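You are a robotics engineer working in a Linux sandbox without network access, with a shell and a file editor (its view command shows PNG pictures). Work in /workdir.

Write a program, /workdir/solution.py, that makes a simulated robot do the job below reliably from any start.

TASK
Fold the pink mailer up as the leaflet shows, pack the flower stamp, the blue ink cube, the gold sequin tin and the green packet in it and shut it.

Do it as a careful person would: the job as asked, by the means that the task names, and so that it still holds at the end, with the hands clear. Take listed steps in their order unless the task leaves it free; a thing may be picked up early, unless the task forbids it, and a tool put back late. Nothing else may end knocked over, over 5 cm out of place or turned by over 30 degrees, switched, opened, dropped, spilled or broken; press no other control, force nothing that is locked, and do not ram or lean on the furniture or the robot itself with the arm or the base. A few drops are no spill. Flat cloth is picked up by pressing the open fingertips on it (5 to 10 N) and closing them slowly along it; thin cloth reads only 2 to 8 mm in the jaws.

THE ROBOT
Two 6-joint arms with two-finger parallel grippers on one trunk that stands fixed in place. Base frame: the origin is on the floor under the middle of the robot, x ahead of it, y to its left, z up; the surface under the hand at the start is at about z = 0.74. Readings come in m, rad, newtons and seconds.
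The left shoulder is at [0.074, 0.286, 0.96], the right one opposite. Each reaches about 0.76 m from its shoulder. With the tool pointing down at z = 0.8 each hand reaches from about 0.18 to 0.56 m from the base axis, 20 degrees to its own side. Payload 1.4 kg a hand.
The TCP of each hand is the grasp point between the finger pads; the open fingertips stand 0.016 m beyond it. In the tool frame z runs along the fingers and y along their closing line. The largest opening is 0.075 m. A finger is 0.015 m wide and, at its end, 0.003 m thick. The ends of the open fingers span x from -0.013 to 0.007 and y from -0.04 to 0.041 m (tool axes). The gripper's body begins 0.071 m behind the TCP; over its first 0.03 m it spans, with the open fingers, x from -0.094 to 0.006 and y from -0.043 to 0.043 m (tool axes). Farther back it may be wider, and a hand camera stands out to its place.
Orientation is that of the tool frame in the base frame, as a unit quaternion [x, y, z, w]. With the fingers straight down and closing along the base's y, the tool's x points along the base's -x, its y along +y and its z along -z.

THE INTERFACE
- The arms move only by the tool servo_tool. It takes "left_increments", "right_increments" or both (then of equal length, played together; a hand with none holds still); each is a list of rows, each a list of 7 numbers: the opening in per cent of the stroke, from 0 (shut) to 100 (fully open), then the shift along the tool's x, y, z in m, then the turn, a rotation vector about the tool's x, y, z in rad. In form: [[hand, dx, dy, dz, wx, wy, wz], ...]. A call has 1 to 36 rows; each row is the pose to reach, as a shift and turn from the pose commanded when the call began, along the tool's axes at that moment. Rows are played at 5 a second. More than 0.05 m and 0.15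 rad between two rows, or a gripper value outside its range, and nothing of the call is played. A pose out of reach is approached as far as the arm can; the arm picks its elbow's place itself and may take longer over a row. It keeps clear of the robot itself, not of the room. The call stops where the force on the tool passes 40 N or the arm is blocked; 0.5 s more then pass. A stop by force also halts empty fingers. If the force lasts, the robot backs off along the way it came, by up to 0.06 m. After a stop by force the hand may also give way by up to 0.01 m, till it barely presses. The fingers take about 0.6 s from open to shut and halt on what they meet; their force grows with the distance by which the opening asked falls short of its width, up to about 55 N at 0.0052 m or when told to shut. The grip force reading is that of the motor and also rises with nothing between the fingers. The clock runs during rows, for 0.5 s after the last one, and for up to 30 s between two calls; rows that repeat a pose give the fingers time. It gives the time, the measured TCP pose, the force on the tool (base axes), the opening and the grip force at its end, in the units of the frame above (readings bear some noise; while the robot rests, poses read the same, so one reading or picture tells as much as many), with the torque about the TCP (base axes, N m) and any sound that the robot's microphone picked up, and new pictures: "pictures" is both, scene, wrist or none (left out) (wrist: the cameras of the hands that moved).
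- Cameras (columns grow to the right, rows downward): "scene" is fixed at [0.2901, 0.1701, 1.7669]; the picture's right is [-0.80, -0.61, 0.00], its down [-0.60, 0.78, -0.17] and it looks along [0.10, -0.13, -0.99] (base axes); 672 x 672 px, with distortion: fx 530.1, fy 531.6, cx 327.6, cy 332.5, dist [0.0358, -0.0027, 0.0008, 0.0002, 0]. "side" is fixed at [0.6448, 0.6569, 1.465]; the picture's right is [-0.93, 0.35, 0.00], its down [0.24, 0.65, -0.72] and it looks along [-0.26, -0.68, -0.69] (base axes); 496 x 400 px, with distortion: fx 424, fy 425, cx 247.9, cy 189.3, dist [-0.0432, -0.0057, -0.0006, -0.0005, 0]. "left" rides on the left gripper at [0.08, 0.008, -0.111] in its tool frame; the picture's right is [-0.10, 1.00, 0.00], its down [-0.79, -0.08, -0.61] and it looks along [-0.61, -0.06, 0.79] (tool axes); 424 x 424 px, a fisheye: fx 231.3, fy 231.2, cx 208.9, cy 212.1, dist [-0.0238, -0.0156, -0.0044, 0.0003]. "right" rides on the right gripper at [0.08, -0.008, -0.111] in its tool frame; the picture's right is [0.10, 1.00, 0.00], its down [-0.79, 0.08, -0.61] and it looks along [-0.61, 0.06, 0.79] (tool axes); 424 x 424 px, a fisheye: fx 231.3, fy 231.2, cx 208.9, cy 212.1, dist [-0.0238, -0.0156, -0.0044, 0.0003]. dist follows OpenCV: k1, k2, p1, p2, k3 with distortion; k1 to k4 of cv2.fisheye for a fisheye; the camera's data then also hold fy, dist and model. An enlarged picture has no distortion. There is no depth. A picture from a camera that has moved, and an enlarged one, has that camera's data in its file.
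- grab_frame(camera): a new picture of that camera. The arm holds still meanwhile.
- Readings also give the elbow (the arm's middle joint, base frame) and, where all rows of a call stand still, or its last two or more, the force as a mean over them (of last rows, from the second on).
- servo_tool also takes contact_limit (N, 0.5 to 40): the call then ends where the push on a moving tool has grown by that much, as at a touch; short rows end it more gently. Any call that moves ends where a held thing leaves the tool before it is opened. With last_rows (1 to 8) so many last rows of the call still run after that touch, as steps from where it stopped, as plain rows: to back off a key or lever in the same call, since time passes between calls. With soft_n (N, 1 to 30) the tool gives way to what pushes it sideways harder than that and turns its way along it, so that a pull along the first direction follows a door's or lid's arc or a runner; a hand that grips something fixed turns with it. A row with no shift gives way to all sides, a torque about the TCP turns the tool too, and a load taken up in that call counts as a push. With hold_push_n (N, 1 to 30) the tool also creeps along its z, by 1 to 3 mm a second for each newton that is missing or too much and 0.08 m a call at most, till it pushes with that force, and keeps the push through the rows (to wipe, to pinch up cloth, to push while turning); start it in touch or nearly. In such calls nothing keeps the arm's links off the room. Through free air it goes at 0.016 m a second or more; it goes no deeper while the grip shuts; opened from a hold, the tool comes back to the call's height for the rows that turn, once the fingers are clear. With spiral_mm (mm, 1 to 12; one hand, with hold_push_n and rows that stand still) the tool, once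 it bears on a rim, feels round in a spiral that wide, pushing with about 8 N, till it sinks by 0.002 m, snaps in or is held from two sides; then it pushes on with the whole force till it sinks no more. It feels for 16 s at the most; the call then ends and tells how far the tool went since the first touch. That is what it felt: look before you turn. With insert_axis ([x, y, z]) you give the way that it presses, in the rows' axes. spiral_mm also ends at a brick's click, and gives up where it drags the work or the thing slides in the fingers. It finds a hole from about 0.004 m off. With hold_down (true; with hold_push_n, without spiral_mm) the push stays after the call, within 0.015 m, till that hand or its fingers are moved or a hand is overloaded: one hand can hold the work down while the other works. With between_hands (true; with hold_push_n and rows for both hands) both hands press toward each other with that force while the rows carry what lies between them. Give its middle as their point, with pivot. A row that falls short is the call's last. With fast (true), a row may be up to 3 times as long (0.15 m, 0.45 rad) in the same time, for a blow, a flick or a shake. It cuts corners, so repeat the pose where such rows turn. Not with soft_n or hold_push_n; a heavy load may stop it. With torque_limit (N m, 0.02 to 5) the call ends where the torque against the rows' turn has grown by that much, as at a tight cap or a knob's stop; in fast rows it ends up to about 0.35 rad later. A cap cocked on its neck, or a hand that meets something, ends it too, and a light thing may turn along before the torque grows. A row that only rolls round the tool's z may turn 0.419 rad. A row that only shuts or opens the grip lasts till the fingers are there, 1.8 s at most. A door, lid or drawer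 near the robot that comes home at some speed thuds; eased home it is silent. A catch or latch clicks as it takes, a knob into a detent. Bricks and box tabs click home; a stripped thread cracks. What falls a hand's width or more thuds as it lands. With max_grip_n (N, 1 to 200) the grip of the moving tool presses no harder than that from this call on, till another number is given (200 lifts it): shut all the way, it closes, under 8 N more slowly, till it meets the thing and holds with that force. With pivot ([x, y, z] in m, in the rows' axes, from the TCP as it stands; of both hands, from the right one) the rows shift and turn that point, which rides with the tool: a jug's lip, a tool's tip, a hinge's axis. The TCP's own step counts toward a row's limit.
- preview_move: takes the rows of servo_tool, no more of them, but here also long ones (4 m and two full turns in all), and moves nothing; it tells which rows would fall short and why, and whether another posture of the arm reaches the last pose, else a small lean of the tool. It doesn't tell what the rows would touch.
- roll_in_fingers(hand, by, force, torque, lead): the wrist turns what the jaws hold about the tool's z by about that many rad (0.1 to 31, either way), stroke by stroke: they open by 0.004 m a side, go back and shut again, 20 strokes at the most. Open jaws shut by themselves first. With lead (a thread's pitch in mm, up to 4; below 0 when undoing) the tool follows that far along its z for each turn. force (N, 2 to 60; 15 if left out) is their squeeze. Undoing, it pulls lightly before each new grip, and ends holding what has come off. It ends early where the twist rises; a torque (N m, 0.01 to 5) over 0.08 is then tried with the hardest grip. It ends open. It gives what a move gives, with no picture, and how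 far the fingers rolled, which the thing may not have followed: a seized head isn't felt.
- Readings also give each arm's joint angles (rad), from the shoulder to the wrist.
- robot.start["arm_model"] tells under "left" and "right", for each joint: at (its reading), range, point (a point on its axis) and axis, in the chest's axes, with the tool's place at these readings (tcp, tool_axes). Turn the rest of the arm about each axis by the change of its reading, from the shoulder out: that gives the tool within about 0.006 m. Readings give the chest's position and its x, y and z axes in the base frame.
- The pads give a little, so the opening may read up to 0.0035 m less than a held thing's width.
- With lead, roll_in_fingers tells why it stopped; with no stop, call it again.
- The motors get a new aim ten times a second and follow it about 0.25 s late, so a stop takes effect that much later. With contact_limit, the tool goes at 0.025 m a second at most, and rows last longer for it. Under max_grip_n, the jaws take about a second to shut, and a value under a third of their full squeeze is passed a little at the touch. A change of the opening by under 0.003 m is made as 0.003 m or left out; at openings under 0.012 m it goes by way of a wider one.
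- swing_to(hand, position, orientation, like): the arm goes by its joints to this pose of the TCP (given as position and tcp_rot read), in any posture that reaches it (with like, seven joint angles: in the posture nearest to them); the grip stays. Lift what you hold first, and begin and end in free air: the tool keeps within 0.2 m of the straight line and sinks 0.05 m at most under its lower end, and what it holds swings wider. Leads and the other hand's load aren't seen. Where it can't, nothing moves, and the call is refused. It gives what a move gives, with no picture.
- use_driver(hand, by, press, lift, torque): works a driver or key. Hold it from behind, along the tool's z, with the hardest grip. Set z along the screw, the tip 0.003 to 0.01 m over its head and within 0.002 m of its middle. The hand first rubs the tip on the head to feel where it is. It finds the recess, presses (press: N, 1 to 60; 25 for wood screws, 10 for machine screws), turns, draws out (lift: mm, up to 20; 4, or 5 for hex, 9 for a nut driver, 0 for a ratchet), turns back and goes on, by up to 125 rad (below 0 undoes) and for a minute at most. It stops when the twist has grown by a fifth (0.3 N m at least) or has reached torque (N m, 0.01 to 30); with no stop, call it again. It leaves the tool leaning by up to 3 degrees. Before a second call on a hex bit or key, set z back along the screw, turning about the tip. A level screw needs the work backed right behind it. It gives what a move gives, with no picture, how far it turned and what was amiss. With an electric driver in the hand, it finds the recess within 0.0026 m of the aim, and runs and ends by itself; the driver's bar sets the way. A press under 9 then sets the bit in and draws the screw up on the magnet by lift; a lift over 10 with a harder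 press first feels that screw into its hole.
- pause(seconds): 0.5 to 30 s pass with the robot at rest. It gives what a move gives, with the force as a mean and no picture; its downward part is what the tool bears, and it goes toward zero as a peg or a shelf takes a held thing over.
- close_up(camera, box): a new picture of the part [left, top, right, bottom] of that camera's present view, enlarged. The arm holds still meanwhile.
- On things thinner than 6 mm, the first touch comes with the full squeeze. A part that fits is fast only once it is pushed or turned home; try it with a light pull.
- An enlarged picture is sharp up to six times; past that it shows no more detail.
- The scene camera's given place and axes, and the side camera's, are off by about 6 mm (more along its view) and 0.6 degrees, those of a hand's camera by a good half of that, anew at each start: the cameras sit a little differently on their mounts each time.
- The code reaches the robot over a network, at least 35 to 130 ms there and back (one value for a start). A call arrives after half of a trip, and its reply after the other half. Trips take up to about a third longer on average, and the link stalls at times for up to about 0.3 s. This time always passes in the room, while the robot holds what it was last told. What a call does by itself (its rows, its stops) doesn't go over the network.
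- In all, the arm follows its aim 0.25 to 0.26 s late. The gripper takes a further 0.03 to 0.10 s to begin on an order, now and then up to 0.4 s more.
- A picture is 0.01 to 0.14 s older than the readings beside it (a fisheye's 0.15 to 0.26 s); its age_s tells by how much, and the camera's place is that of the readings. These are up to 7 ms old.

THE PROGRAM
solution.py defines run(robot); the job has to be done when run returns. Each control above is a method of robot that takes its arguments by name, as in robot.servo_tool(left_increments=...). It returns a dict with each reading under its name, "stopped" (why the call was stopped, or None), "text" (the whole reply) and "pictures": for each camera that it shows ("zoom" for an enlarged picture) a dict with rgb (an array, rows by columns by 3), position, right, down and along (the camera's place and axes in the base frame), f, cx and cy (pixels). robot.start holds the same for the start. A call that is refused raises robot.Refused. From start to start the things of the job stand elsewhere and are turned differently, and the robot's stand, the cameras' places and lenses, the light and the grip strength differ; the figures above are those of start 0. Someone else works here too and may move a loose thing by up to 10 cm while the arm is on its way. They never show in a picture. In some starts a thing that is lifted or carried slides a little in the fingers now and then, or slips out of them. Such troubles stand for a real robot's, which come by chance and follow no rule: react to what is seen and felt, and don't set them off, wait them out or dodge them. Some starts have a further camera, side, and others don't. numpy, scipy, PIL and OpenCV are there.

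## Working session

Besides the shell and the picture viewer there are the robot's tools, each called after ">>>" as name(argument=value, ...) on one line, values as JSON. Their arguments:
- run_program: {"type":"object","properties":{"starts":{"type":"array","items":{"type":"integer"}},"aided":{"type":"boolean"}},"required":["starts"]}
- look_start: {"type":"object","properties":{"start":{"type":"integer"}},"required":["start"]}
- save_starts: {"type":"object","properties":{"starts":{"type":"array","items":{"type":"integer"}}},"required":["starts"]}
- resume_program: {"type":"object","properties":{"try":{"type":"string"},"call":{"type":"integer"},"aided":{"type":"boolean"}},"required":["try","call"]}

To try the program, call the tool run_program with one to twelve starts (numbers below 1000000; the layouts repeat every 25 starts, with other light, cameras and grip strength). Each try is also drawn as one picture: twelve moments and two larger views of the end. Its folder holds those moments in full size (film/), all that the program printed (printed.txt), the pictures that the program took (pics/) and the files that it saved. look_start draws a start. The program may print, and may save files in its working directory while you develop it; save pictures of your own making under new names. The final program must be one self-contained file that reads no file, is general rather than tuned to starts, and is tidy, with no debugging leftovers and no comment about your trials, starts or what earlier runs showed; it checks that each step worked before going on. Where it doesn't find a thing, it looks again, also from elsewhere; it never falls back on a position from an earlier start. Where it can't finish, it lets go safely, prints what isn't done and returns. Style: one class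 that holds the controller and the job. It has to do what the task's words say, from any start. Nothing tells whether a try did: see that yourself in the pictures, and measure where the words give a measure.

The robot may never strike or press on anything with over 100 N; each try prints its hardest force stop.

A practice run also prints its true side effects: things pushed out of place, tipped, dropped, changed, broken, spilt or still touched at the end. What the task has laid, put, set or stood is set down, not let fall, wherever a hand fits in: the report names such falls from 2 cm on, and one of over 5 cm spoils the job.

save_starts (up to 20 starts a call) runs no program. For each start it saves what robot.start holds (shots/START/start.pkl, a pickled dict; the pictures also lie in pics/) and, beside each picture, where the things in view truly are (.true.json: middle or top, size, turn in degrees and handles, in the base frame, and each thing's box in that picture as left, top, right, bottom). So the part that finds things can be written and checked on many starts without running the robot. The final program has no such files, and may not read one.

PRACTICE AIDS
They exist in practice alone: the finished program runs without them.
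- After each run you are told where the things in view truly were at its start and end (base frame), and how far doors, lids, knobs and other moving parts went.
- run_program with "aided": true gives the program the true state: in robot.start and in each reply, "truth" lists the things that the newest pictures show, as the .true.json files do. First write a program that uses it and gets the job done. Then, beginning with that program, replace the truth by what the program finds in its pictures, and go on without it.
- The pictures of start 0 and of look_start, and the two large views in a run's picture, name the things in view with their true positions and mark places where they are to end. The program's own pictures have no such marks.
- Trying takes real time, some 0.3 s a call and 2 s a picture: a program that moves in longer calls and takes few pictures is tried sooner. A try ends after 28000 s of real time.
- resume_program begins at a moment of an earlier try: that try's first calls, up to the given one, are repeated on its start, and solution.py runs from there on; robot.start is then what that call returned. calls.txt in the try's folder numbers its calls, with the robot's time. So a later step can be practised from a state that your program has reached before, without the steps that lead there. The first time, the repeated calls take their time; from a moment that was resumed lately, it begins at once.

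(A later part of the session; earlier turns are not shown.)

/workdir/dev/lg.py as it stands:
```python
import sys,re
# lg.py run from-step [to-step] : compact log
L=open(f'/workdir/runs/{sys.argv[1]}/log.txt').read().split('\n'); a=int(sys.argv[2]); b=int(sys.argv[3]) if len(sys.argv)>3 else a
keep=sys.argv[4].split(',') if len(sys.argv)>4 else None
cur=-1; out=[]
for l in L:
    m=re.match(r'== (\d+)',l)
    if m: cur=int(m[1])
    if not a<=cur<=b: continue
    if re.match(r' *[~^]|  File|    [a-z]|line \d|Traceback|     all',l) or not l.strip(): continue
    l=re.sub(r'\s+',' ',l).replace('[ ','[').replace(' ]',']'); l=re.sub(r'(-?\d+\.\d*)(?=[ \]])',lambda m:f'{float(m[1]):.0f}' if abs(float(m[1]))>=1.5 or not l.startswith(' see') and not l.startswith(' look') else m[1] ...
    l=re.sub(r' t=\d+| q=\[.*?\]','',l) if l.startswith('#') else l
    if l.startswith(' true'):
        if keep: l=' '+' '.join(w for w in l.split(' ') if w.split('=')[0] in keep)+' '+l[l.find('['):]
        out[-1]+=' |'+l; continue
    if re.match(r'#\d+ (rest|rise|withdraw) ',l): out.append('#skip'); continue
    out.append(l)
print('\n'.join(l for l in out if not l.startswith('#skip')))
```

```bash
cd /workdir; python3 dev/lg.py 096_start21 16 16 lid,tuck,RW,LW,RT
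```

```text
== 16 shutting the lid @376 t=608 real=0
#377 stand_on_side r tip=[0 -127 110] err=[0 -2 0] rot=0 F=[0 1 -1] gap=60 | LW=90 RT=91 RW=89 [420 74 8 0]
#378 bear_on r tip=[0 -96 76] err=[0 0 2] rot=0 F=[-2 -1 2] gap=60 | LW=90 RT=91 RW=89 [420 74 8 0]
#379 bear_on r tip=[-3 -96 64] err=[-3 -0 -2] rot=0 F=[0 1 6] gap=60 | LW=90 RT=91 RW=89 [420 74 8 0]
#380 bear_on r tip=[-8 -97 61] err=[-8 -2 -5] rot=1 F=[0 1 11] gap=60 | LW=90 RT=91 RW=89 [420 74 8 0]
#381 bear_on r tip=[-10 -95 61] err=[-10 0 -5] rot=2 F=[1 0 14] gap=60 | LW=90 RT=91 RW=89 [420 74 8 0]
#382 bend_tuck l tip=[60 53 217] err=[-1 1 1] rot=0 F=[-1 0 0] gap=50 | LW=90 RT=91 RW=89 [420 74 8 0]
#383 pinch l tip=[60 53 216] err=[0 1 1] rot=0 F=[1 0 1] gap=2 | LW=90 RT=91 RW=89 [420 74 8 0]
#384 bend_tuck l tip=[48 50 189] err=[-1 -2 5] rot=1 F=[-1 2 1] gap=2 | lid=-6 tuck=92 LW=90 RT=91 RW=89 [420 74 8 0]
#385 bend_tuck l tip=[56 52 209] err=[1 -0 1] rot=1 F=[-1 0 -1] gap=2 | lid=-6 tuck=44 LW=90 RT=91 RW=89 [420 74 8 0]
#386 bend_tuck l tip=[56 51 209] err=[0 -1 0] rot=0 F=[1 0 -0] gap=20 | lid=-3 tuck=44 LW=90 RT=91 RW=89 [420 74 8 0]
#387 bend_tuck l tip=[31 108 240] err=[1 0 -3] rot=0 F=[1 0 -0] gap=20 | lid=-3 tuck=44 LW=90 RT=91 RW=89 [420 74 8 0]
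 look23 #390 share=0.88 box=[411 69 8] d=[-9 -5 -0.2] tilt=0.0 lid=-4/-3 tuck=43/44 LT=84/94 RT=82/91 RW=101/89
#391 close_lid l tip=[84 -5 218] err=[0 -0 -1] rot=0 F=[3 -1 1] gap=75 | lid=-3 tuck=44 LW=90 RT=91 RW=89 [420 74 8 0]
#392 close_lid l tip=[25 -4 184] err=[8 1 -2] rot=2 F=[2 1 1] gap=75 | lid=14 tuck=65 LW=90 RT=92 RW=92 [420 74 8 0]
#393 close_lid l tip=[3 -7 148] err=[14 -2 -3] rot=3 F=[1 -0 2] gap=75 | lid=14 tuck=46 LW=90 RT=95 RW=92 [420 74 8 0]
#394 close_lid l tip=[6 -6 140] err=[18 -1 0] rot=4 F=[2 -0 0] gap=68 | lid=14 tuck=46 LW=90 RT=95 RW=92 [419 73 9 0]
#395 close_lid l tip=[7 -6 136] err=[14 -1 -0] rot=3 F=[2 -1 1] gap=62 | lid=14 tuck=48 LW=90 RT=95 RW=92 [418 73 9 0]
#396 close_lid l tip=[12 -6 136] err=[22 -1 2] rot=5 F=[3 1 2] gap=51 | lid=12 tuck=51 LW=90 RT=95 RW=91 [416 72 11 0]
#397 close_lid l tip=[16 -5 135] err=[20 -0 4] rot=5 F=[3 -2 6] gap=46 | lid=8 tuck=59 LW=90 RT=95 RW=91 [412 71 11 0]
#398 close_lid l tip=[14 2 132] err=[44 7 49] rot=16 F=[17 -1 15] gap=45 | lid=16 tuck=97 LW=90 RT=96 RW=93 [393 73 14 1]
#399 close_lid l tip=[-16 -16 109] err=[35 -11 22] rot=9 F=[-3 5 20] gap=67 | lid=15 tuck=93 LW=90 RT=95 RW=93 [390 71 13 0]
#400 close_lid l tip=[-15 -16 99] err=[40 -11 23] rot=10 F=[-3 5 22] gap=67 | lid=25 tuck=88 LW=90 RT=95 RW=96 [398 74 10 0]
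#401 close_lid l tip=[-8 -19 94] err=[48 -14 27] rot=13 F=[-4 4 22] gap=67 | lid=29 tuck=87 LW=90 RT=95 RW=97 [410 76 5 0]
#402 close_lid l tip=[-6 -18 90] err=[49 -14 30] rot=14 F=[-6 7 25] gap=67 | lid=33 tuck=86 LW=90 RT=95 RW=96 [411 77 5 1]
 STOP 406 stopped in row 7 (left hand): the held thing left the tool; the commanded pose is now the measured one
#407 close_lid l tip=[-45 -6 141] err=[1 -1 -1] rot=0 F=[1 0 -1] gap=65 | lid=10 tuck=53 LW=90 RT=94 RW=89 [364 88 -2 0]
 look24 #412 share=0.89 box=[353 86 -2] d=[-11 -3 0.3] tilt=0.0 lid=34/8 tuck=89/53 LT=83/93 RT=81/94 RI=91/86 RW=102/89
RuntimeError: the lid does not stay shut
```

```bash
cd /workdir && ls && cat build.sh && wc -l src/*.py && cat src/f_shut.py
```

```text
__pycache__
build.sh
dev
final.py
last.sh
mk.sh
mk4.sh
mk5.sh
mo.py
pics
runs
shots
solution.py
src
start0
v
#!/bin/bash
# build.sh            -> final program
# build.sh dev CFG    -> with harness
cd /workdir; cat src/a_base.py src/a_goods.py src/b_control.py src/c_vision.py src/d_fold.py src/e_pack.py src/f_shut.py > final.py
cp final.py solution.py
if [ "$1" = dev ]; then cat dev/harness.py >> solution.py; echo "CFG.update($2)" >> solution.py; fi
python3 -m py_compile solution.py
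  355 src/a_base.py
   92 src/a_goods.py
  202 src/b_control.py
  218 src/c_vision.py
  474 src/d_fold.py
  173 src/e_pack.py
  171 src/f_shut.py
 1685 total

    # ------------------------------------------------------------ the lid

    def stand_on_side(self, hand, x, gap):
        """Holds the box down by a side wall's top, leaning out of the wing's way."""
        turn = Rz(-90) @ Ry(-64)
        self.use(hand, HEEL)
        self.go(hand, at((x, 125, 110), turn, gap))
        self.bear_on(hand, vec(x, 95.5, 66), turn, gap, 15)

    def lid_grip(self, lid, gap=None, away=0.0, radius=104.0):
        turn = Ry(-max(lid, -10)) @ Rz(-90) @ Ry(-55)
        return at(on_panel("lid", vec(124.7 + radius, 42, 1.5), back=90, lid=lid) + away * turn[:, 2], turn, gap)

    def hold_lid(self, hand):
        lid = self.angle("lid")
        self.use(hand, TIP)
        self.go(hand, self.lid_grip(lid, 60, 100, 134), self.lid_grip(lid, 60, 60, 112), self.lid_grip(lid))
        self.pinch(hand, [at(gap=20)], 40, 0.8, 6)

    def fold_wing(self, hand):
        """Pushes a wing in and far round while the other hand holds the lid."""
        holder, lid = OTHER[hand], 6.0

        def behind(angle, force=0.0, out=0.0):
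            turn, shift = panel_pose("left_wing", back=90, lid=lid, left_wing=angle)
            return at(turn @ vec(198.7, 127.4, -2.5) + shift + out * Y,
                      Ry(-lid - np.interp(angle, (60, 150), (0, 22))) @ Rz(-90) @ Ry(-55), 0, force * turn[:, 2])

        if self.angle("lid") < -8:
            self.stand_on_side(hand, -20, 44)
            self.hold_lid(holder)
            self.go(holder, *(self.lid_grip(angle) for angle in (0, 12, 22, 12, lid)))
            self.rise(hand)
        else:
            self.hold_lid(holder)
            self.go(holder, self.lid_grip(lid))
        self.use(hand, TIP)
        self.go(hand, behind(-25, out=70), behind(-25))
        self.go(hand, *(behind(a, 1) for a in sweep(-10, 90, 15)), *(behind(a, 1.5) for a in sweep(102, 160, 12)), step=15, dwell=1)
        self.wait(5)
        self.go(hand, *(behind(a) for a in sweep(143, 75, 17)), behind(75, out=70))
        self.go(holder, self.lid_grip(0))
        self.release(holder, 100)
        self.rest(*HANDS)
        self.assume_angles({"lid": -2, f"{hand}_wing": 89})
        self.look(lid=(-24, 16), **{f"{hand}_wing": (0, 104)})
        if self.angle(f"{hand}_wing") < 75:
            raise RuntimeError(f"the {hand} wing is not in")

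    def bend_tuck(self):
        """Bends the tuck flap over by its corner."""
        def grip(tuck, gap=None, away=0.0, lid=None):
            lid = np.interp(tuck, (0, 60), (0, -10)) if lid is None else lid
            turn = Ry(-lid - tuck) @ Rz(-90) @ Ry(-52)
            return at(on_panel("tuck", vec(275.8, 52, 1.5), back=90.5, lid=lid, tuck=tuck) + away * turn[:, 2], turn, gap)

        tuck, lid = self.angle("tuck"), self.angle("lid")
        self.use("left", TIP)
        self.go("left", grip(tuck, 50, 90, lid), grip(tuck, 50, 0, lid))
        self.pinch("left", [at(gap=20)], 40, 0.8, 6)
        self.go("left", *map(grip, sweep(tuck, 96, 10)), dwell=1)
        self.go("left", *map(grip, sweep(86, 44, 11)))
        self.go("left", grip(44, 20), dwell=2, grip=200)
        self.go("left", grip(44, 20, 70))
        self.assume_angles({"lid": -6, "tuck": 44})

    def close_lid(self):
        """Steers the tuck flap over with one finger, pinches it in across the lid's edge and presses the lid down."""
        lid, tuck = self.angle("lid"), self.angle("tuck")

        def on_tuck(lid, tuck, radius, above=0.0):
            return on_panel("tuck", vec(243.8 + radius, -5, -above), back=90.5, lid=lid, tuck=tuck)

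        def on_lid(lid, above=0.0):
            return on_panel("lid", vec(208.8, -5, -above), back=90.5, lid=lid)

        def span(near, far, push):
            across = far - near
            return at((near + far) / 2, Ry(-bearing(across[::2])) @ Rz(-90) @ Ry(-35), np.linalg.norm(across), push)

        def resistance(lid, bent):
            """The force at the finger that the two creases take."""
            square = 2.6 * min(bent - tuck + 18, 0.45 * bent + 25) / 42
            along = (2.8 * (0.45 * lid + 25) - square * (42 + 119 * np.cos(np.radians(bent)))) / (119 * np.sin(np.radians(bent)))
            return Ry(-90 - lid - bent) @ vec(along, 0, square)

        def steering(lid, bent, above=0.0, share=0.8):
            near, slope = on_tuck(lid, bent, 42, above), np.interp(lid + bent, (40, 75, 100, 132), (0, -14, -14, 2))
            return span(near, near + Ry(-slope) @ X * np.interp(bent, (65, 98), (75, 62)), share * resistance(lid, bent))

        def pinching(lid, push=NONE):
            return span(on_tuck(lid, 126, 33), on_lid(lid), 1.2 * Ry(-90 - lid) @ Z + push)

        def pressing(lid, force, above=0.0):
            return span(on_lid(lid, above) - Ry(-8) @ X * 66, on_lid(lid, above), -force * Z)

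        self.use("left", HEEL)
        self.go("left", steering(lid, tuck, 45, 0), steering(lid, tuck, 4, 0))
        stops = [(lid, tuck), (20, tuck + 5), (33, 64), (35, 82), (34, 98)]
        for a, b in zip(stops, stops[1:]):
            self.go("left", *(steering(*angles) for angles in np.linspace(a, b, 5)[1:]), step=10)
        self.go("left", span(on_tuck(34, 103, 41), on_lid(34), 0.6 * resistance(34, 100)), step=4, dwell=1)
        self.go("left", pinching(36, X - Z), step=4, dwell=2)
        self.go("left", *map(pinching, sweep(40, 70, 4)), step=6, dwell=1)
        self.go("left", pressing(72, 1), step=6, swing=3.5, dwell=1)
        for lid in (80, 86, 90, 92, 94, 96, 98):
            self.go("left", pressing(lid, 2), step=5, dwell=1)
            if lid > 88 and self.borne("left") > 10:
                break
        self.withdraw("right", 40)
        self.rest("right")
        self.wait(8)
        self.go("left", pressing(88, 0), pressing(82, 0), pressing(82, 0, 70), step=10)
        self.rest("left")

    def shut(self):
        self.stand_on_side("right", 0, 60)
        if self.angle("tuck") < 30:
            self.bend_tuck()
        self.look(lid=(-24, 60), tuck=(12, 80))
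        if self.angle("tuck") < 30:
            raise RuntimeError("the tuck flap does not stay bent")
        self.close_lid()
        self.assume_angles({"lid": 91, "tuck": 89})
        self.look(lid=(32, 92))
        if self.angle("lid") < 85:
            raise RuntimeError("the lid does not stay shut")

    # ------------------------------------------------------------- the job

    def steps(self):
        return [("finding the blank", self.survey),
                ("fetching far goods", self.fetch_far_goods),
                ("laying the blank out", self.lay_out),
                ("the back wall", self.fold_back),
                ("the front wall", self.fold_front),
                ("the left ears", self.fold_ears, "left"),
                ("the right ears", self.fold_ears, "right"),
                ("the right wall", self.fold_side, "right"),
                ("the left wall", self.fold_side, "left"),
                ("bringing the box near", self.bring_near),
                *((f"packing the {name}", self.pack, name) for name in GOODS),
                ("the right wing", self.fold_wing, "right"),
                ("the left wing", self.fold_wing, "left"),
                ("shutting the lid", self.shut)]

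    def attempt(self, title, step, *arguments):
        """Does a step; after trouble it lets go, looks again and tries anew."""
        for number in range(3):
            try:
                if number and self.places:
                    self.look()
                step(*arguments)
                return True
            except RuntimeError as trouble:
                print(f"Trouble with {title}: {trouble}.")
                self.let_go()
        return False

    def run(self):
        steps = self.steps()
        for number, step in enumerate(steps):
            if not self.attempt(*step):
                print("Not done: " + ", ".join(title for title, *_ in steps[number:]) + ".")
                return
        print("The mailer is folded, packed and shut.")


def run(robot):
    Packer(robot).run()
```

```bash
cd /workdir && cat src/a_base.py src/b_control.py
```

```text
"""Folds the pink mailer up, packs the four goods in it and shuts it.

Lengths are in mm, forces in N and angles in degrees (joints and the state
estimate are in radians). The mailer's frame has its origin on the table under
the middle of its base, x toward the lid and y to the left. Waypoints in that
frame are written for the left hand and are mirrored for the right one.
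"""
import itertools
import re
from types import SimpleNamespace

import cv2
import numpy as np
from scipy.spatial.transform import Rotation

TABLE = 740.0
X, Y, Z = np.eye(3)
NONE = np.zeros(3)
DOWN = np.diag([-1.0, 1.0, -1.0])
HANDS = ("left", "right")
OTHER = {"left": "right", "right": "left"}
MIRROR = {"left": np.eye(3), "right": np.diag([1.0, -1.0, 1.0])}


# ---------------------------------------------------------------- geometry

def vec(*values):
    return np.array(values, float)


def rotation(vector):
    return cv2.Rodrigues(np.asarray(vector, float))[0]


def rotvec(matrix):
    return Rotation.from_matrix(matrix).as_rotvec()


def Rx(angle):
    return rotation(X * np.radians(angle))


def Ry(angle):
    return rotation(Y * np.radians(angle))


def Rz(angle):
    return rotation(Z * np.radians(angle))


def bearing(vector):
    return np.degrees(np.arctan2(vector[1], vector[0]))


def wrapped(angle):
    return (angle + 180) % 360 - 180


def sweep(first, last, pitch):
    """Values from first to last, no more than pitch apart."""
    return np.linspace(first, last, int(np.ceil(abs(last - first) / pitch)) + 1)


def arc(hinge, flat, angle, radius, behind=0.0):
    """A point on, or behind, a flap that lay along flat and has risen by angle."""
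    c, s = np.cos(np.radians(angle)), np.sin(np.radians(angle))
    return hinge + radius * (flat * c + Z * s) + behind * (flat * s - Z * c)


def at(tip=None, turn=None, gap=None, push=None):
    """A waypoint: place, turn from fingers-down, opening and force. None keeps the last."""
    return tuple(None if part is None else np.asarray(part, float) for part in (tip, turn, gap, push))


def table_pose(x, y, heading):
    return vec(x, y, TABLE), Rz(heading)


# -------------------------------------------------------------- the mailer

def blank_panels():
    """Each panel of the die-cut blank with its parent, hinge and outline."""
    def flipped(points):
        return [(x, -y) for x, y in points][::-1]

    notch = [(-124.3 + 11 * np.cos(a), 11 * np.sin(a)) for a in np.radians(sweep(90, -90, 30))]
    corner = [(277.5 + 22 * np.sin(a), 60.2 + 22 * np.cos(a)) for a in np.radians(sweep(90, 0, 22.5))]
    halves = {
        "base": (None, 0.0, 1, [(61.5, 98.2), (-61.5, 98.2)]),
        "front": ("base", -61.5, 1, [(-61.5, 94.8), (-124.3, 94.8)] + notch[:4]),
        "back": ("base", 61.5, -1, [(124.7, 94.8), (61.5, 94.8)]),
        "lid": ("back", 124.7, -1, [(243.8, 87.4), (124.7, 87.4)]),
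        "tuck": ("lid", 243.8, -1, corner[::-1] + [(243.8, 82.2)]),
    }
    sides = {
        "front_ear": ("front", [(-122, 94.8), (-64.3, 94.8), (-64.3, 148), (-68, 152), (-106, 152), (-120, 127)]),
        "back_ear": ("back", [(64.3, 94.8), (122, 94.8), (120, 127), (106, 152), (68, 152), (64.3, 148)]),
        "outer": ("base", [(-61.5, 98.2), (61.5, 98.2), (62.8, 105), (62.8, 161.3), (-62.8, 161.3), (-62.8, 105)]),
        "top": ("outer", [(-58.7, 161.3), (58.7, 161.3), (58.4, 168.1), (-58.4, 168.1)]),
        "inner": ("top", [(-58.4, 168.1), (58.4, 168.1), (55.8, 228.5), (44.5, 228.5), (42.5, 231.5), (22.5, 231.5),
                          (20.5, 228.5), (-20.5, 228.5), (-22.5, 231.5), (-42.5, 231.5), (-44.5, 228.5),
                          (-55.8, 228.5)]),
        "wing": ("lid", [(127, 87.4), (236, 87.4), (217.5, 140.5), (177, 140.5), (163, 132.5), (151, 124),
                         (139, 112.5), (132, 104), (128, 96)]),
    }
    panels = {name: panel(parent, vec(x, 0, 1.5), sign * Y, half + flipped(half))
              for name, (parent, x, sign, half) in halves.items()}
    for hand, sign in zip(HANDS, (1, -1)):
        for name, (parent, points) in sides.items():
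            panels[f"{hand}_{name}"] = panel(f"{hand}_{parent}" if parent in sides else parent,
                                             vec(0, sign * points[0][1], 1.5), sign * X,
                                             points if sign > 0 else flipped(points))
    return panels


def panel(parent, hinge, axis, points):
    """A panel, with points along its rim and the outward direction at each."""
    corners = np.c_[np.array(points, float), np.full(len(points), 1.5)]
    rim, outward, outline = [], [], []
    for a, b in zip(corners, np.roll(corners, -1, 0)):
        length = np.linalg.norm(b - a)
        if length > 0.1:
            count = max(1, round(length / 4))
            rim += [a + (b - a) * (i + 0.5) / count for i in range(count)]
            outward += [np.cross(b - a, Z) / length] * count
            outline += [a + (b - a) * t for t in sweep(0, 1, 15 / length)[:-1]]
    return SimpleNamespace(parent=parent, hinge=hinge, axis=axis, rim=np.array(rim),
                           outward=np.array(outward), outline=np.array(outline))


PANELS = blank_panels()
HINGES = list(PANELS)[1:]
SLOTS = [panel(None, NONE, X, [(x - 12.5, y - 2.2), (x - 12.5, y + 2.2), (x + 12.5, y + 2.2), (x + 12.5, y - 2.2)])
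         for x in (-32.5, 32.5) for y in (-91.4, 91.4)]
FRONT_HINGE, BACK_HINGE = PANELS["front"].hinge, PANELS["back"].hinge
SIDE_HINGE, WING_HINGE = PANELS["left_outer"].hinge, PANELS["left_wing"].hinge


def hangs_on(name, hinge):
    return name is not None and (name == hinge or hangs_on(PANELS[name].parent, hinge))


def panel_pose(name, **angles):
    """The turn and shift that take a panel from the flat blank to its folded place."""
    flap = PANELS[name]
    if flap.parent is None:
        return np.eye(3), NONE
    turn, shift = panel_pose(flap.parent, **angles)
    fold = rotation(flap.axis * np.radians(angles.get(name, 0.0)))
    return turn @ fold, turn @ (flap.hinge - fold @ flap.hinge) + shift


def on_panel(name, point, **angles):
    turn, shift = panel_pose(name, **angles)
    return turn @ point + shift


# ---------------------------------------------------------------- the arms

FULL_GAP = 75.0
TIP, HEEL, PAD = vec(0, 0, 16), vec(6, 0, 16), vec(-5, 0, 2)
JOINT_STIFFNESS = vec(180, 280, 110, 11.5, 14, 9) * 1000
LINK_MASSES = vec(1.5, 1.0, 0.45, 0.4, 0.7)
MOVING_JOINTS = [0, 1, 3, 4, 5, 6]


def arm_chain(model, chest):
    def joints(key):
        return np.array(model[key], float)[MOVING_JOINTS]

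    axes = joints("axis")
    return SimpleNamespace(at=joints("at"), range=joints("range"), points=1000 * (joints("point") + chest),
                           axes=axes / np.linalg.norm(axes, axis=1)[:, None],
                           tcp=1000 * (np.array(model["tcp"]) + chest),
                           turn=Rotation.from_matrix(np.array(model["tool_axes"]).T).as_matrix())


def forward(chain, joints):
    """The tool's place and turn, and a point and the axis of each joint."""
    turn, shift, points, axes = np.eye(3), NONE, [], []
    for point, axis, change in zip(chain.points, chain.axes, joints - chain.at):
        points.append(turn @ point + shift)
        axes.append(turn @ axis)
        step = rotation(axis * change)
        shift = shift + turn @ (point - step @ point)
        turn = turn @ step
    return turn @ chain.tcp + shift, turn @ chain.turn, np.array(points), np.array(axes)


def inverse(chain, place, turn, joints, sag, spot):
    """Joints that bring a spot of the tool to a pose, and what is missed. The turn gives way first."""
    low, high = chain.range[:, 0] + 0.03, chain.range[:, 1] - 0.03
    low[2] = 0.55
    low, high = low + sag, high + sag
    for weight in (200.0, 15.0):
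        for _ in range(25):
            tcp, now, points, axes = forward(chain, joints)
            here = tcp + now @ spot
            error = np.r_[place - here, weight * cv2.Rodrigues(turn @ now.T)[0].ravel()]
            if np.linalg.norm(error) < 0.1:
                return joints, 0.0, 0.0
            jacobian = np.c_[np.cross(axes, here - points), weight * axes].T
            free = np.ones(6, bool)
            for _ in range(3):
                used = jacobian * free
                change = np.linalg.solve(used.T @ used + 2.5e-4 * weight ** 2 * np.eye(6), used.T @ error)
                stuck = ((joints <= low) & (change < 0)) | ((joints >= high) & (change > 0))
                if not (stuck & free).any():
                    break
                free &= ~stuck
            joints = np.clip(joints + change * min(1, 0.3 / (abs(change).max() + 1e-12)), low, high)
            if abs(change).max() < 1e-3:
                break
    return joints, np.linalg.norm(error[:3]), np.degrees(np.linalg.norm(error[3:]) / weight)


def weight_torques(chain, joints):
    """What the arm's own weight asks of joints two to five, in N m."""
    tcp, turn, points, axes = forward(chain, joints)
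    middles = np.vstack([(points[1:4] + points[2:5]) / 2, points[4], tcp + turn @ vec(-44, 0, -90)])
    levers = [LINK_MASSES[j - 1:] @ (middles[j - 1:] - points[j]) for j in range(1, 5)]
    return -0.00981 * np.cross(axes[1:5], levers)[:, 2]


def pad_corner(turn, side, gap):
    """The lowest corner of the fingertip that stands on the given side."""
    tool = turn @ DOWN
    return vec(6 if tool[2, 0] < 0 else -4.9, np.sign(tool[:, 1] @ side) * gap / 2, 16)


# ------------------------------------------------------------ the estimate

# Per arm: shift and turn of its mount, joint offsets, sag, shift and turn of its camera.
ARM_STATE = {"left": 0, "right": 21}
SCENE_STATE, BOX_STATE = 42, 48
HINGE_STATE = {name: 54 + i for i, name in enumerate(HINGES)}
STATE_SIZE = 54 + len(HINGES)


def first_estimate():
    state = np.zeros(STATE_SIZE)
    for first in ARM_STATE.values():
        state[first + 11:first + 15] = 0.0005, 0.0018, 0.008, 0.012
    state[BOX_STATE + 2] = TABLE
    arm = np.r_[8, 8, 4, np.radians([0.3, 0.6, 1, 1, 1, 2.5, 2.5, 2.5]), 0.001, 0.0015, 0.005, 0.008,
                4, 4, 4, np.radians([0.3] * 3)]
    spread = np.r_[arm, arm, 6, 6, 9, np.radians([0.6] * 3), 100, 100, 0.1, 1e-4, 1e-4, 0.3, [1e-3] * len(HINGES)]
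    return state, np.diag(spread ** 2)


def robust_step(jacobian, misses, weight, scale, prior, pull):
    """One Gauss-Newton step with Cauchy weights; gives the step and the information after it."""
    step = np.zeros(jacobian.shape[1])
    for _ in range(5):
        weights = weight / (scale ** 2 + (misses - jacobian @ step) ** 2)
        information = jacobian.T @ (jacobian * weights[:, None]) + prior
        step = np.linalg.solve(information, jacobian.T @ (weights * misses) - prior @ pull)
    return step, information


# ---------------------------------------------------------------- pictures

def project(view, points):
    x, y, z = ((np.reshape(points, (-1, 3)) - view["place"]) @ view["axes"]).T
    dist = view.get("dist")
    if view.get("model") == "fisheye":
        radius = np.hypot(x, y) + 1e-12
        angle = np.minimum(np.arctan2(radius, z), 1.35)
        scale = angle * np.polyval([*dist[::-1], 1], angle ** 2) / radius
        x, y = x * scale, y * scale
    else:
        x, y = x / np.maximum(z, 5), y / np.maximum(z, 5)
        if dist is not None:
            r2 = x * x + y * y
            scale = np.polyval([dist[4], dist[1], dist[0], 1], r2)
            x, y = (x * scale + 2 * dist[2] * x * y + dist[3] * (r2 + 2 * x * x),
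                    y * scale + 2 * dist[3] * x * y + dist[2] * (r2 + 2 * y * y))
    return np.c_[view["f"] * x + view["cx"], view.get("fy", view["f"]) * y + view["cy"]]


def sample(image, pixels, outside=np.nan):
    pixels = pixels.astype(np.float32)
    return cv2.remap(image, pixels[..., 0], pixels[..., 1], cv2.INTER_LINEAR, borderValue=outside)


def from_above(view, image, xs, ys, height, outside=0.0):
    """An image laid out on a level grid, rows along x and columns along y."""
    grid = np.stack(np.meshgrid(xs, ys, [height], indexing="ij"), -1)
    return sample(image, project(view, grid).reshape(len(xs), len(ys), 2), outside)


def fill(mask, pixels, value=1):
    cv2.fillPoly(mask, [np.round(np.clip(pixels, -3e3, 3e3) * 8).astype(np.int32)], value, cv2.LINE_8, 3)


def image_normals(view, points, along):
    """The pixels of points on an edge, and the edge's normal there."""
    pixels = project(view, points)
    tangent = project(view, points + along) - pixels
    return pixels, tangent[:, ::-1] * vec(1, -1) / (np.linalg.norm(tangent, axis=1)[:, None] + 1e-9)


def finger_edges(gap):
    """Points on the outline of the fingertips, the way each edge runs, and which finger it is of."""
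    edges = [((6, 0, 16), (-4.9, 0, 16), 4), ((-4.9, 0, 16), (-16, 0, 4), 8), ((-16, 0, 4), (-26.6, 0, -13), 12),
             ((6, 2.9, 16), (6, 0, 16), 3), ((6, 7.66, -10.9), (6, 2.9, 16), 12),
             ((6, 15.6, -30), (6, 7.66, -10.9), 12)]
    points = np.vstack([a + np.outer(np.linspace(0.15, 0.85, n), np.subtract(b, a)) for a, b, n in edges])
    along = np.vstack([np.tile(np.subtract(b, a) / 100, (n, 1)) for a, b, n in edges])
    points, flip = points + Y * gap / 2, MIRROR["right"]
    return np.r_[points, points @ flip], np.r_[along, along @ flip], np.repeat([1, -1], len(points))


def silhouette(view, poses):
    """The mask of the posed panels in a view."""
    mask = np.zeros(view["pink"].shape, np.uint8)
    for name, (turn, shift) in poses.items():
        outline = PANELS[name].outline @ turn.T + shift
        for face in (-1.5, 0, 1.5):
            fill(mask, project(view, outline + face * turn[:, 2]))
        if name == "base":
            for slot in SLOTS:
                fill(mask, project(view, slot.outline @ turn.T + shift), 0)
    return mask


def silhouette_edges(view, poses):
    """Rim points that stand against the background: place, pixel, outward normal and panel."""
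    parts = []
    for name, flap in [*PANELS.items(), *(("base", slot) for slot in SLOTS)]:
        turn, shift = poses[name]
        rim, outward, face = flap.rim @ turn.T + shift, flap.outward @ turn.T, 1.5 * turn[:, 2]
        middle, normals = image_normals(view, rim, np.cross(turn[:, 2], outward))
        normals *= np.where(((project(view, rim + outward) - middle) * normals).sum(1) < 0, -1, 1)[:, None]
        rim = rim + np.where(((project(view, rim + face) - middle) * normals).sum(1) < 0, -1, 1)[:, None] * face
        parts.append((rim, project(view, rim), normals, np.full(len(rim), name)))
    rim, pixels, normals, names = map(np.concatenate, zip(*parts))
    rays = rim - view["place"]
    beside = sample(silhouette(view, poses).astype(np.float32), pixels[:, None] + vec(1.8, 2.8)[:, None] * normals[:, None])
    keep = (rays @ view["axes"][:, 2] > 0.45 * np.linalg.norm(rays, axis=1)) & (beside.max(1) < 0.5)
    return rim[keep], pixels[keep], normals[keep], names[keep]


def pink_edges(view, pixels, normals, reach):
    """How far along each normal the pink ends, and whether it was seen to end against no hand."""
    offsets = np.arange(-reach - 2, reach + 2.01, 0.5)
    grid = pixels[:, None] + offsets[:, None] * normals[:, None]
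    pink, light = sample(view["pink"], grid), sample(view["light"], grid)
    drop = np.nan_to_num(pink[:, :-4] - pink[:, 4:])
    drop[light[:, 4:] < 0.4 * light[:, :-4]] = 0
    offsets = offsets[2:-2]
    best = np.clip((drop * np.exp(-0.5 * (offsets / reach / 1.5) ** 2)).argmax(1), 1, len(offsets) - 2)
    before, peak, after = (drop[np.arange(len(best)), best + k] for k in (-1, 0, 1))
    fraction = np.clip(0.5 * (before - after) / np.minimum(before - 2 * peak + after, -1e-9), -1, 1)
    return offsets[best] + 0.5 * fraction, peak > 0.05


class Packer:
    """Drives the two arms, keeps an estimate of them and of the mailer, and does the job."""

    def __init__(self, robot):
        self.robot = robot
        self.reading = dict(robot.start)
        chest = np.array(robot.start["chest position"])
        self.chains = {hand: arm_chain(robot.start["arm_model"][hand], chest) for hand in HANDS}
        self.state, self.covariance = first_estimate()
        self.joints, self.sent, self.pushes, self.astray = {}, {}, {}, set()
        self.gaps = {hand: FULL_GAP for hand in HANDS}
        self.spots = {hand: TIP for hand in HANDS}
        self.lose_command()
        self.clicks = 0
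        self.room = None
        self.places = {}
        self.goods = {}

    # ------------------------------------------------------------ readings

    def call(self, name, **arguments):
        try:
            reply = getattr(self.robot, name)(**arguments)
        except self.robot.Refused as refusal:
            raise RuntimeError(f"{name} was refused: {refusal}") from refusal
        self.reading.update(reply)
        self.clicks += str(reply.get("heard")).count("click")
        return reply

    def read_joints(self, hand):
        return np.array(self.reading[f"{hand}_joint angles"], float)[MOVING_JOINTS]

    def read_pose(self, hand):
        return (1000 * np.array(self.reading[f"{hand}_position"]),
                Rotation.from_quat(self.reading[f"{hand}_tcp_rot"]).as_matrix())

    def gap(self, hand):
        return 1000 * self.reading[f"{hand}_finger_gap"]

    def borne(self, hand):
        """The upward force on a hand."""
        return self.reading[f"{hand}_contact_force"][2]

    # ----------------------------------------- where the hands truly stand

    def sag(self, hand, torques, state):
        arm = state[ARM_STATE[hand]:]
        return np.r_[0, arm[6:11]] + np.r_[0, arm[11:15] * torques, 0]

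    def tool_pose(self, hand, joints, state=None, torques=None):
        """The true pose of a tool whose motors read these joints."""
        state = self.state if state is None else state
        chain, arm = self.chains[hand], state[ARM_STATE[hand]:]
        torques = weight_torques(chain, joints) if torques is None else torques
        tcp, turn = forward(chain, joints + self.sag(hand, torques, state))[:2]
        mount = rotation(arm[3:6])
        return mount @ (tcp - chain.points[0]) + chain.points[0] + arm[:3], mount @ turn

    def solve(self, hand, place, turn, joints):
        """Motor angles that truly bring the hand's spot to a pose, and what is missed."""
        chain, arm = self.chains[hand], self.state[ARM_STATE[hand]:]
        back = rotation(arm[3:6]).T
        sag = self.sag(hand, weight_torques(chain, joints), self.state)
        place = back @ (place - chain.points[0] - arm[:3]) + chain.points[0]
        joints, short, askew = inverse(chain, place, back @ turn, joints + sag, sag, self.spots[hand])
        return joints - self.sag(hand, weight_torques(chain, joints - sag), self.state), short, askew

    def aim(self, hand):
        tcp, turn = self.tool_pose(hand, self.joints[hand])
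        return tcp + turn @ self.spots[hand], turn

    def spot(self, hand):
        tcp, turn = self.tool_pose(hand, self.read_joints(hand))
        return tcp + turn @ self.spots[hand], turn

    def use(self, hand, spot):
        """Names the point of the tool that the next waypoints are for."""
        self.spots[hand] = MIRROR[hand] @ spot

    def local(self, hand, point):
        origin, axes = self.box_pose()
        return (point - origin) @ axes @ MIRROR[hand]

    def in_base(self, hand, waypoint, pose=None):
        origin, axes = pose or self.box_pose()
        axes = axes @ MIRROR[hand]
        tip, turn, gap, push = waypoint
        return at(None if tip is None else origin + axes @ tip,
                  None if turn is None else axes @ turn @ MIRROR[hand] @ DOWN,
                  gap, None if push is None else axes @ push)

    def reaches(self, hand, place, turn, spare=15.0):
        """Whether a pose in the base frame is within easy reach, with the wrist clear of the trunk."""
        outward = Rz(bearing(place - self.chains[hand].points[0])) @ X
        easy = vec(np.radians(bearing(outward)), 0.7, 1.6, 0.9, 1.57, 0.0)
        _, short, askew = self.solve(hand, place + spare * outward, turn, easy)
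        return short < 1 and askew < 0.5 and (place - 190 * turn[:, 2])[0] > 205

    def posture(self, hand, tips, turns):
        """The first of some turns with which the hand reaches all the tips."""
        for turn in turns:
            if all(self.reaches(hand, *self.in_base(hand, at(tip, turn))[:2]) for tip in tips):
                return turn
        raise RuntimeError(f"the {hand} hand does not reach the mailer")

    # -------------------------------------------------------------- moving

    def lose_command(self):
        """Goes on from the readings where the commanded pose is not known."""
        for hand in HANDS:
            self.joints[hand], self.sent[hand] = self.read_joints(hand), self.read_pose(hand)
            self.pushes[hand] = NONE
            self.astray.add(hand)

    def regain_command(self, hand):
        """Makes the commanded pose known again. The hand must be in free air."""
        if hand in self.astray:
            tcp, turn = forward(self.chains[hand], self.joints[hand])[:2]
            self.call("swing_to", hand=hand, position=(tcp / 1000).tolist(),
                      orientation=Rotation.from_matrix(turn).as_quat().tolist())
            self.sent[hand] = tcp, turn
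            self.astray.discard(hand)

    def interpolate(self, ways, step, swing):
        """Cuts the hands' ways into rows; the hands pass their waypoints together."""
        now = {hand: (*self.aim(hand), self.gaps[hand], self.pushes[hand]) for hand in ways}
        rows = {hand: [] for hand in ways}
        for waypoints in itertools.zip_longest(*ways.values(), fillvalue=at()):
            goals = {hand: [old if new is None else new for old, new in zip(now[hand], waypoint)]
                     for hand, waypoint in zip(ways, waypoints)}
            changes = {hand: (goal[0] - now[hand][0], rotvec(now[hand][1].T @ goal[1]),
                              goal[2] - now[hand][2], goal[3] - now[hand][3]) for hand, goal in goals.items()}
            count = max(1, *(int(np.ceil(np.linalg.norm(part) / most - 1e-6)) for change in changes.values()
                             for part, most in zip(change, (step, np.radians(swing), FULL_GAP, 4.0))))
            for hand, (shift, twist, opening, force) in changes.items():
                tip, turn, gap, push = now[hand]
                rows[hand] += [(tip + t * shift, turn @ rotation(t * twist), gap + t * opening, push + t * force)
                               for t in np.arange(1, count + 1) / count]
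            now = goals
        return rows

    def commands(self, hand, rows):
        """The pose to command for each row: the soft joints are led by what its force takes."""
        chain, joints, poses = self.chains[hand], self.joints[hand], []
        for tip, turn, gap, push in rows:
            joints, short, askew = self.solve(hand, tip, turn, joints)
            if short > 4 or askew > 25:
                raise RuntimeError(f"a place is out of the {hand} hand's reach")
            tcp, tool, points, axes = forward(chain, joints)
            lead = np.cross(axes, tcp + tool @ self.spots[hand] - points) @ push / JOINT_STIFFNESS
            poses.append((*forward(chain, joints + lead)[:2], float(gap)))
        return poses, joints

    def play(self, poses, options):
        """Sends poses to the robot, with rows put in between where two lie far apart."""
        rows, last = {hand: [] for hand in poses}, dict(self.sent)
        for row in zip(*poses.values()):
            changes = {hand: (tcp - last[hand][0], rotvec(last[hand][1].T @ turn), gap)
                       for hand, (tcp, turn, gap) in zip(poses, row)}
            count = 1 + max(int(max(np.linalg.norm(shift) / 49, np.linalg.norm(twist) / 0.148))
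                            for shift, twist, _ in changes.values())
            for hand, (shift, twist, gap) in changes.items():
                tcp, turn = last[hand]
                rows[hand] += [(tcp + t * shift, turn @ rotation(t * twist), gap) for t in np.arange(1, count + 1) / count]
                last[hand] = rows[hand][-1][:2]
        for first in range(0, len(next(iter(rows.values()))), 36):
            increments = {}
            for hand in rows:
                origin, axes = self.sent[hand]
                increments[f"{hand}_increments"] = [
                    np.r_[np.clip(100 * gap / FULL_GAP, 0, 100), (tcp - origin) @ axes / 1000, rotvec(axes.T @ turn)].tolist()
                    for tcp, turn, gap in rows[hand][first:first + 36]]
            reply = self.call("servo_tool", **increments, **options)
            if reply["stopped"] and "left the tool" in reply["stopped"]:
                done = first + int(re.search(r"row (\d+)", reply["stopped"]).group(1)) - 1
                self.astray.update(rows)
                self.sent.update({hand: self.read_pose(hand) for hand in rows})
                return self.play({hand: rows[hand][done:] for hand in rows}, options)
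            if reply["stopped"] or "out of reach" in reply["text"]:
                self.lose_command()
                raise RuntimeError(reply["stopped"] or "a pose was out of reach")
            self.sent.update({hand: rows[hand][first:first + 36][-1][:2] for hand in rows})

    def travel(self, ways, step=25.0, swing=6.3, dwell=0, grip=None):
        """Moves hands through waypoints in the base frame."""
        rows = self.interpolate(ways, step, swing)
        plans = {hand: self.commands(hand, rows[hand]) for hand in rows}
        for hand in rows:
            self.joints[hand], self.gaps[hand], self.pushes[hand] = plans[hand][1], *rows[hand][-1][2:]
        self.play({hand: poses + poses[-1:] * dwell for hand, (poses, _) in plans.items()},
                  {} if grip is None else {"max_grip_n": grip})

    def together(self, ways, **options):
        self.travel({hand: [self.in_base(hand, waypoint) for waypoint in way] for hand, way in ways.items()}, **options)

    def go(self, hand, *way, **options):
        self.together({hand: way}, **options)

    def wait(self, seconds):
        self.call("pause", seconds=seconds)
```

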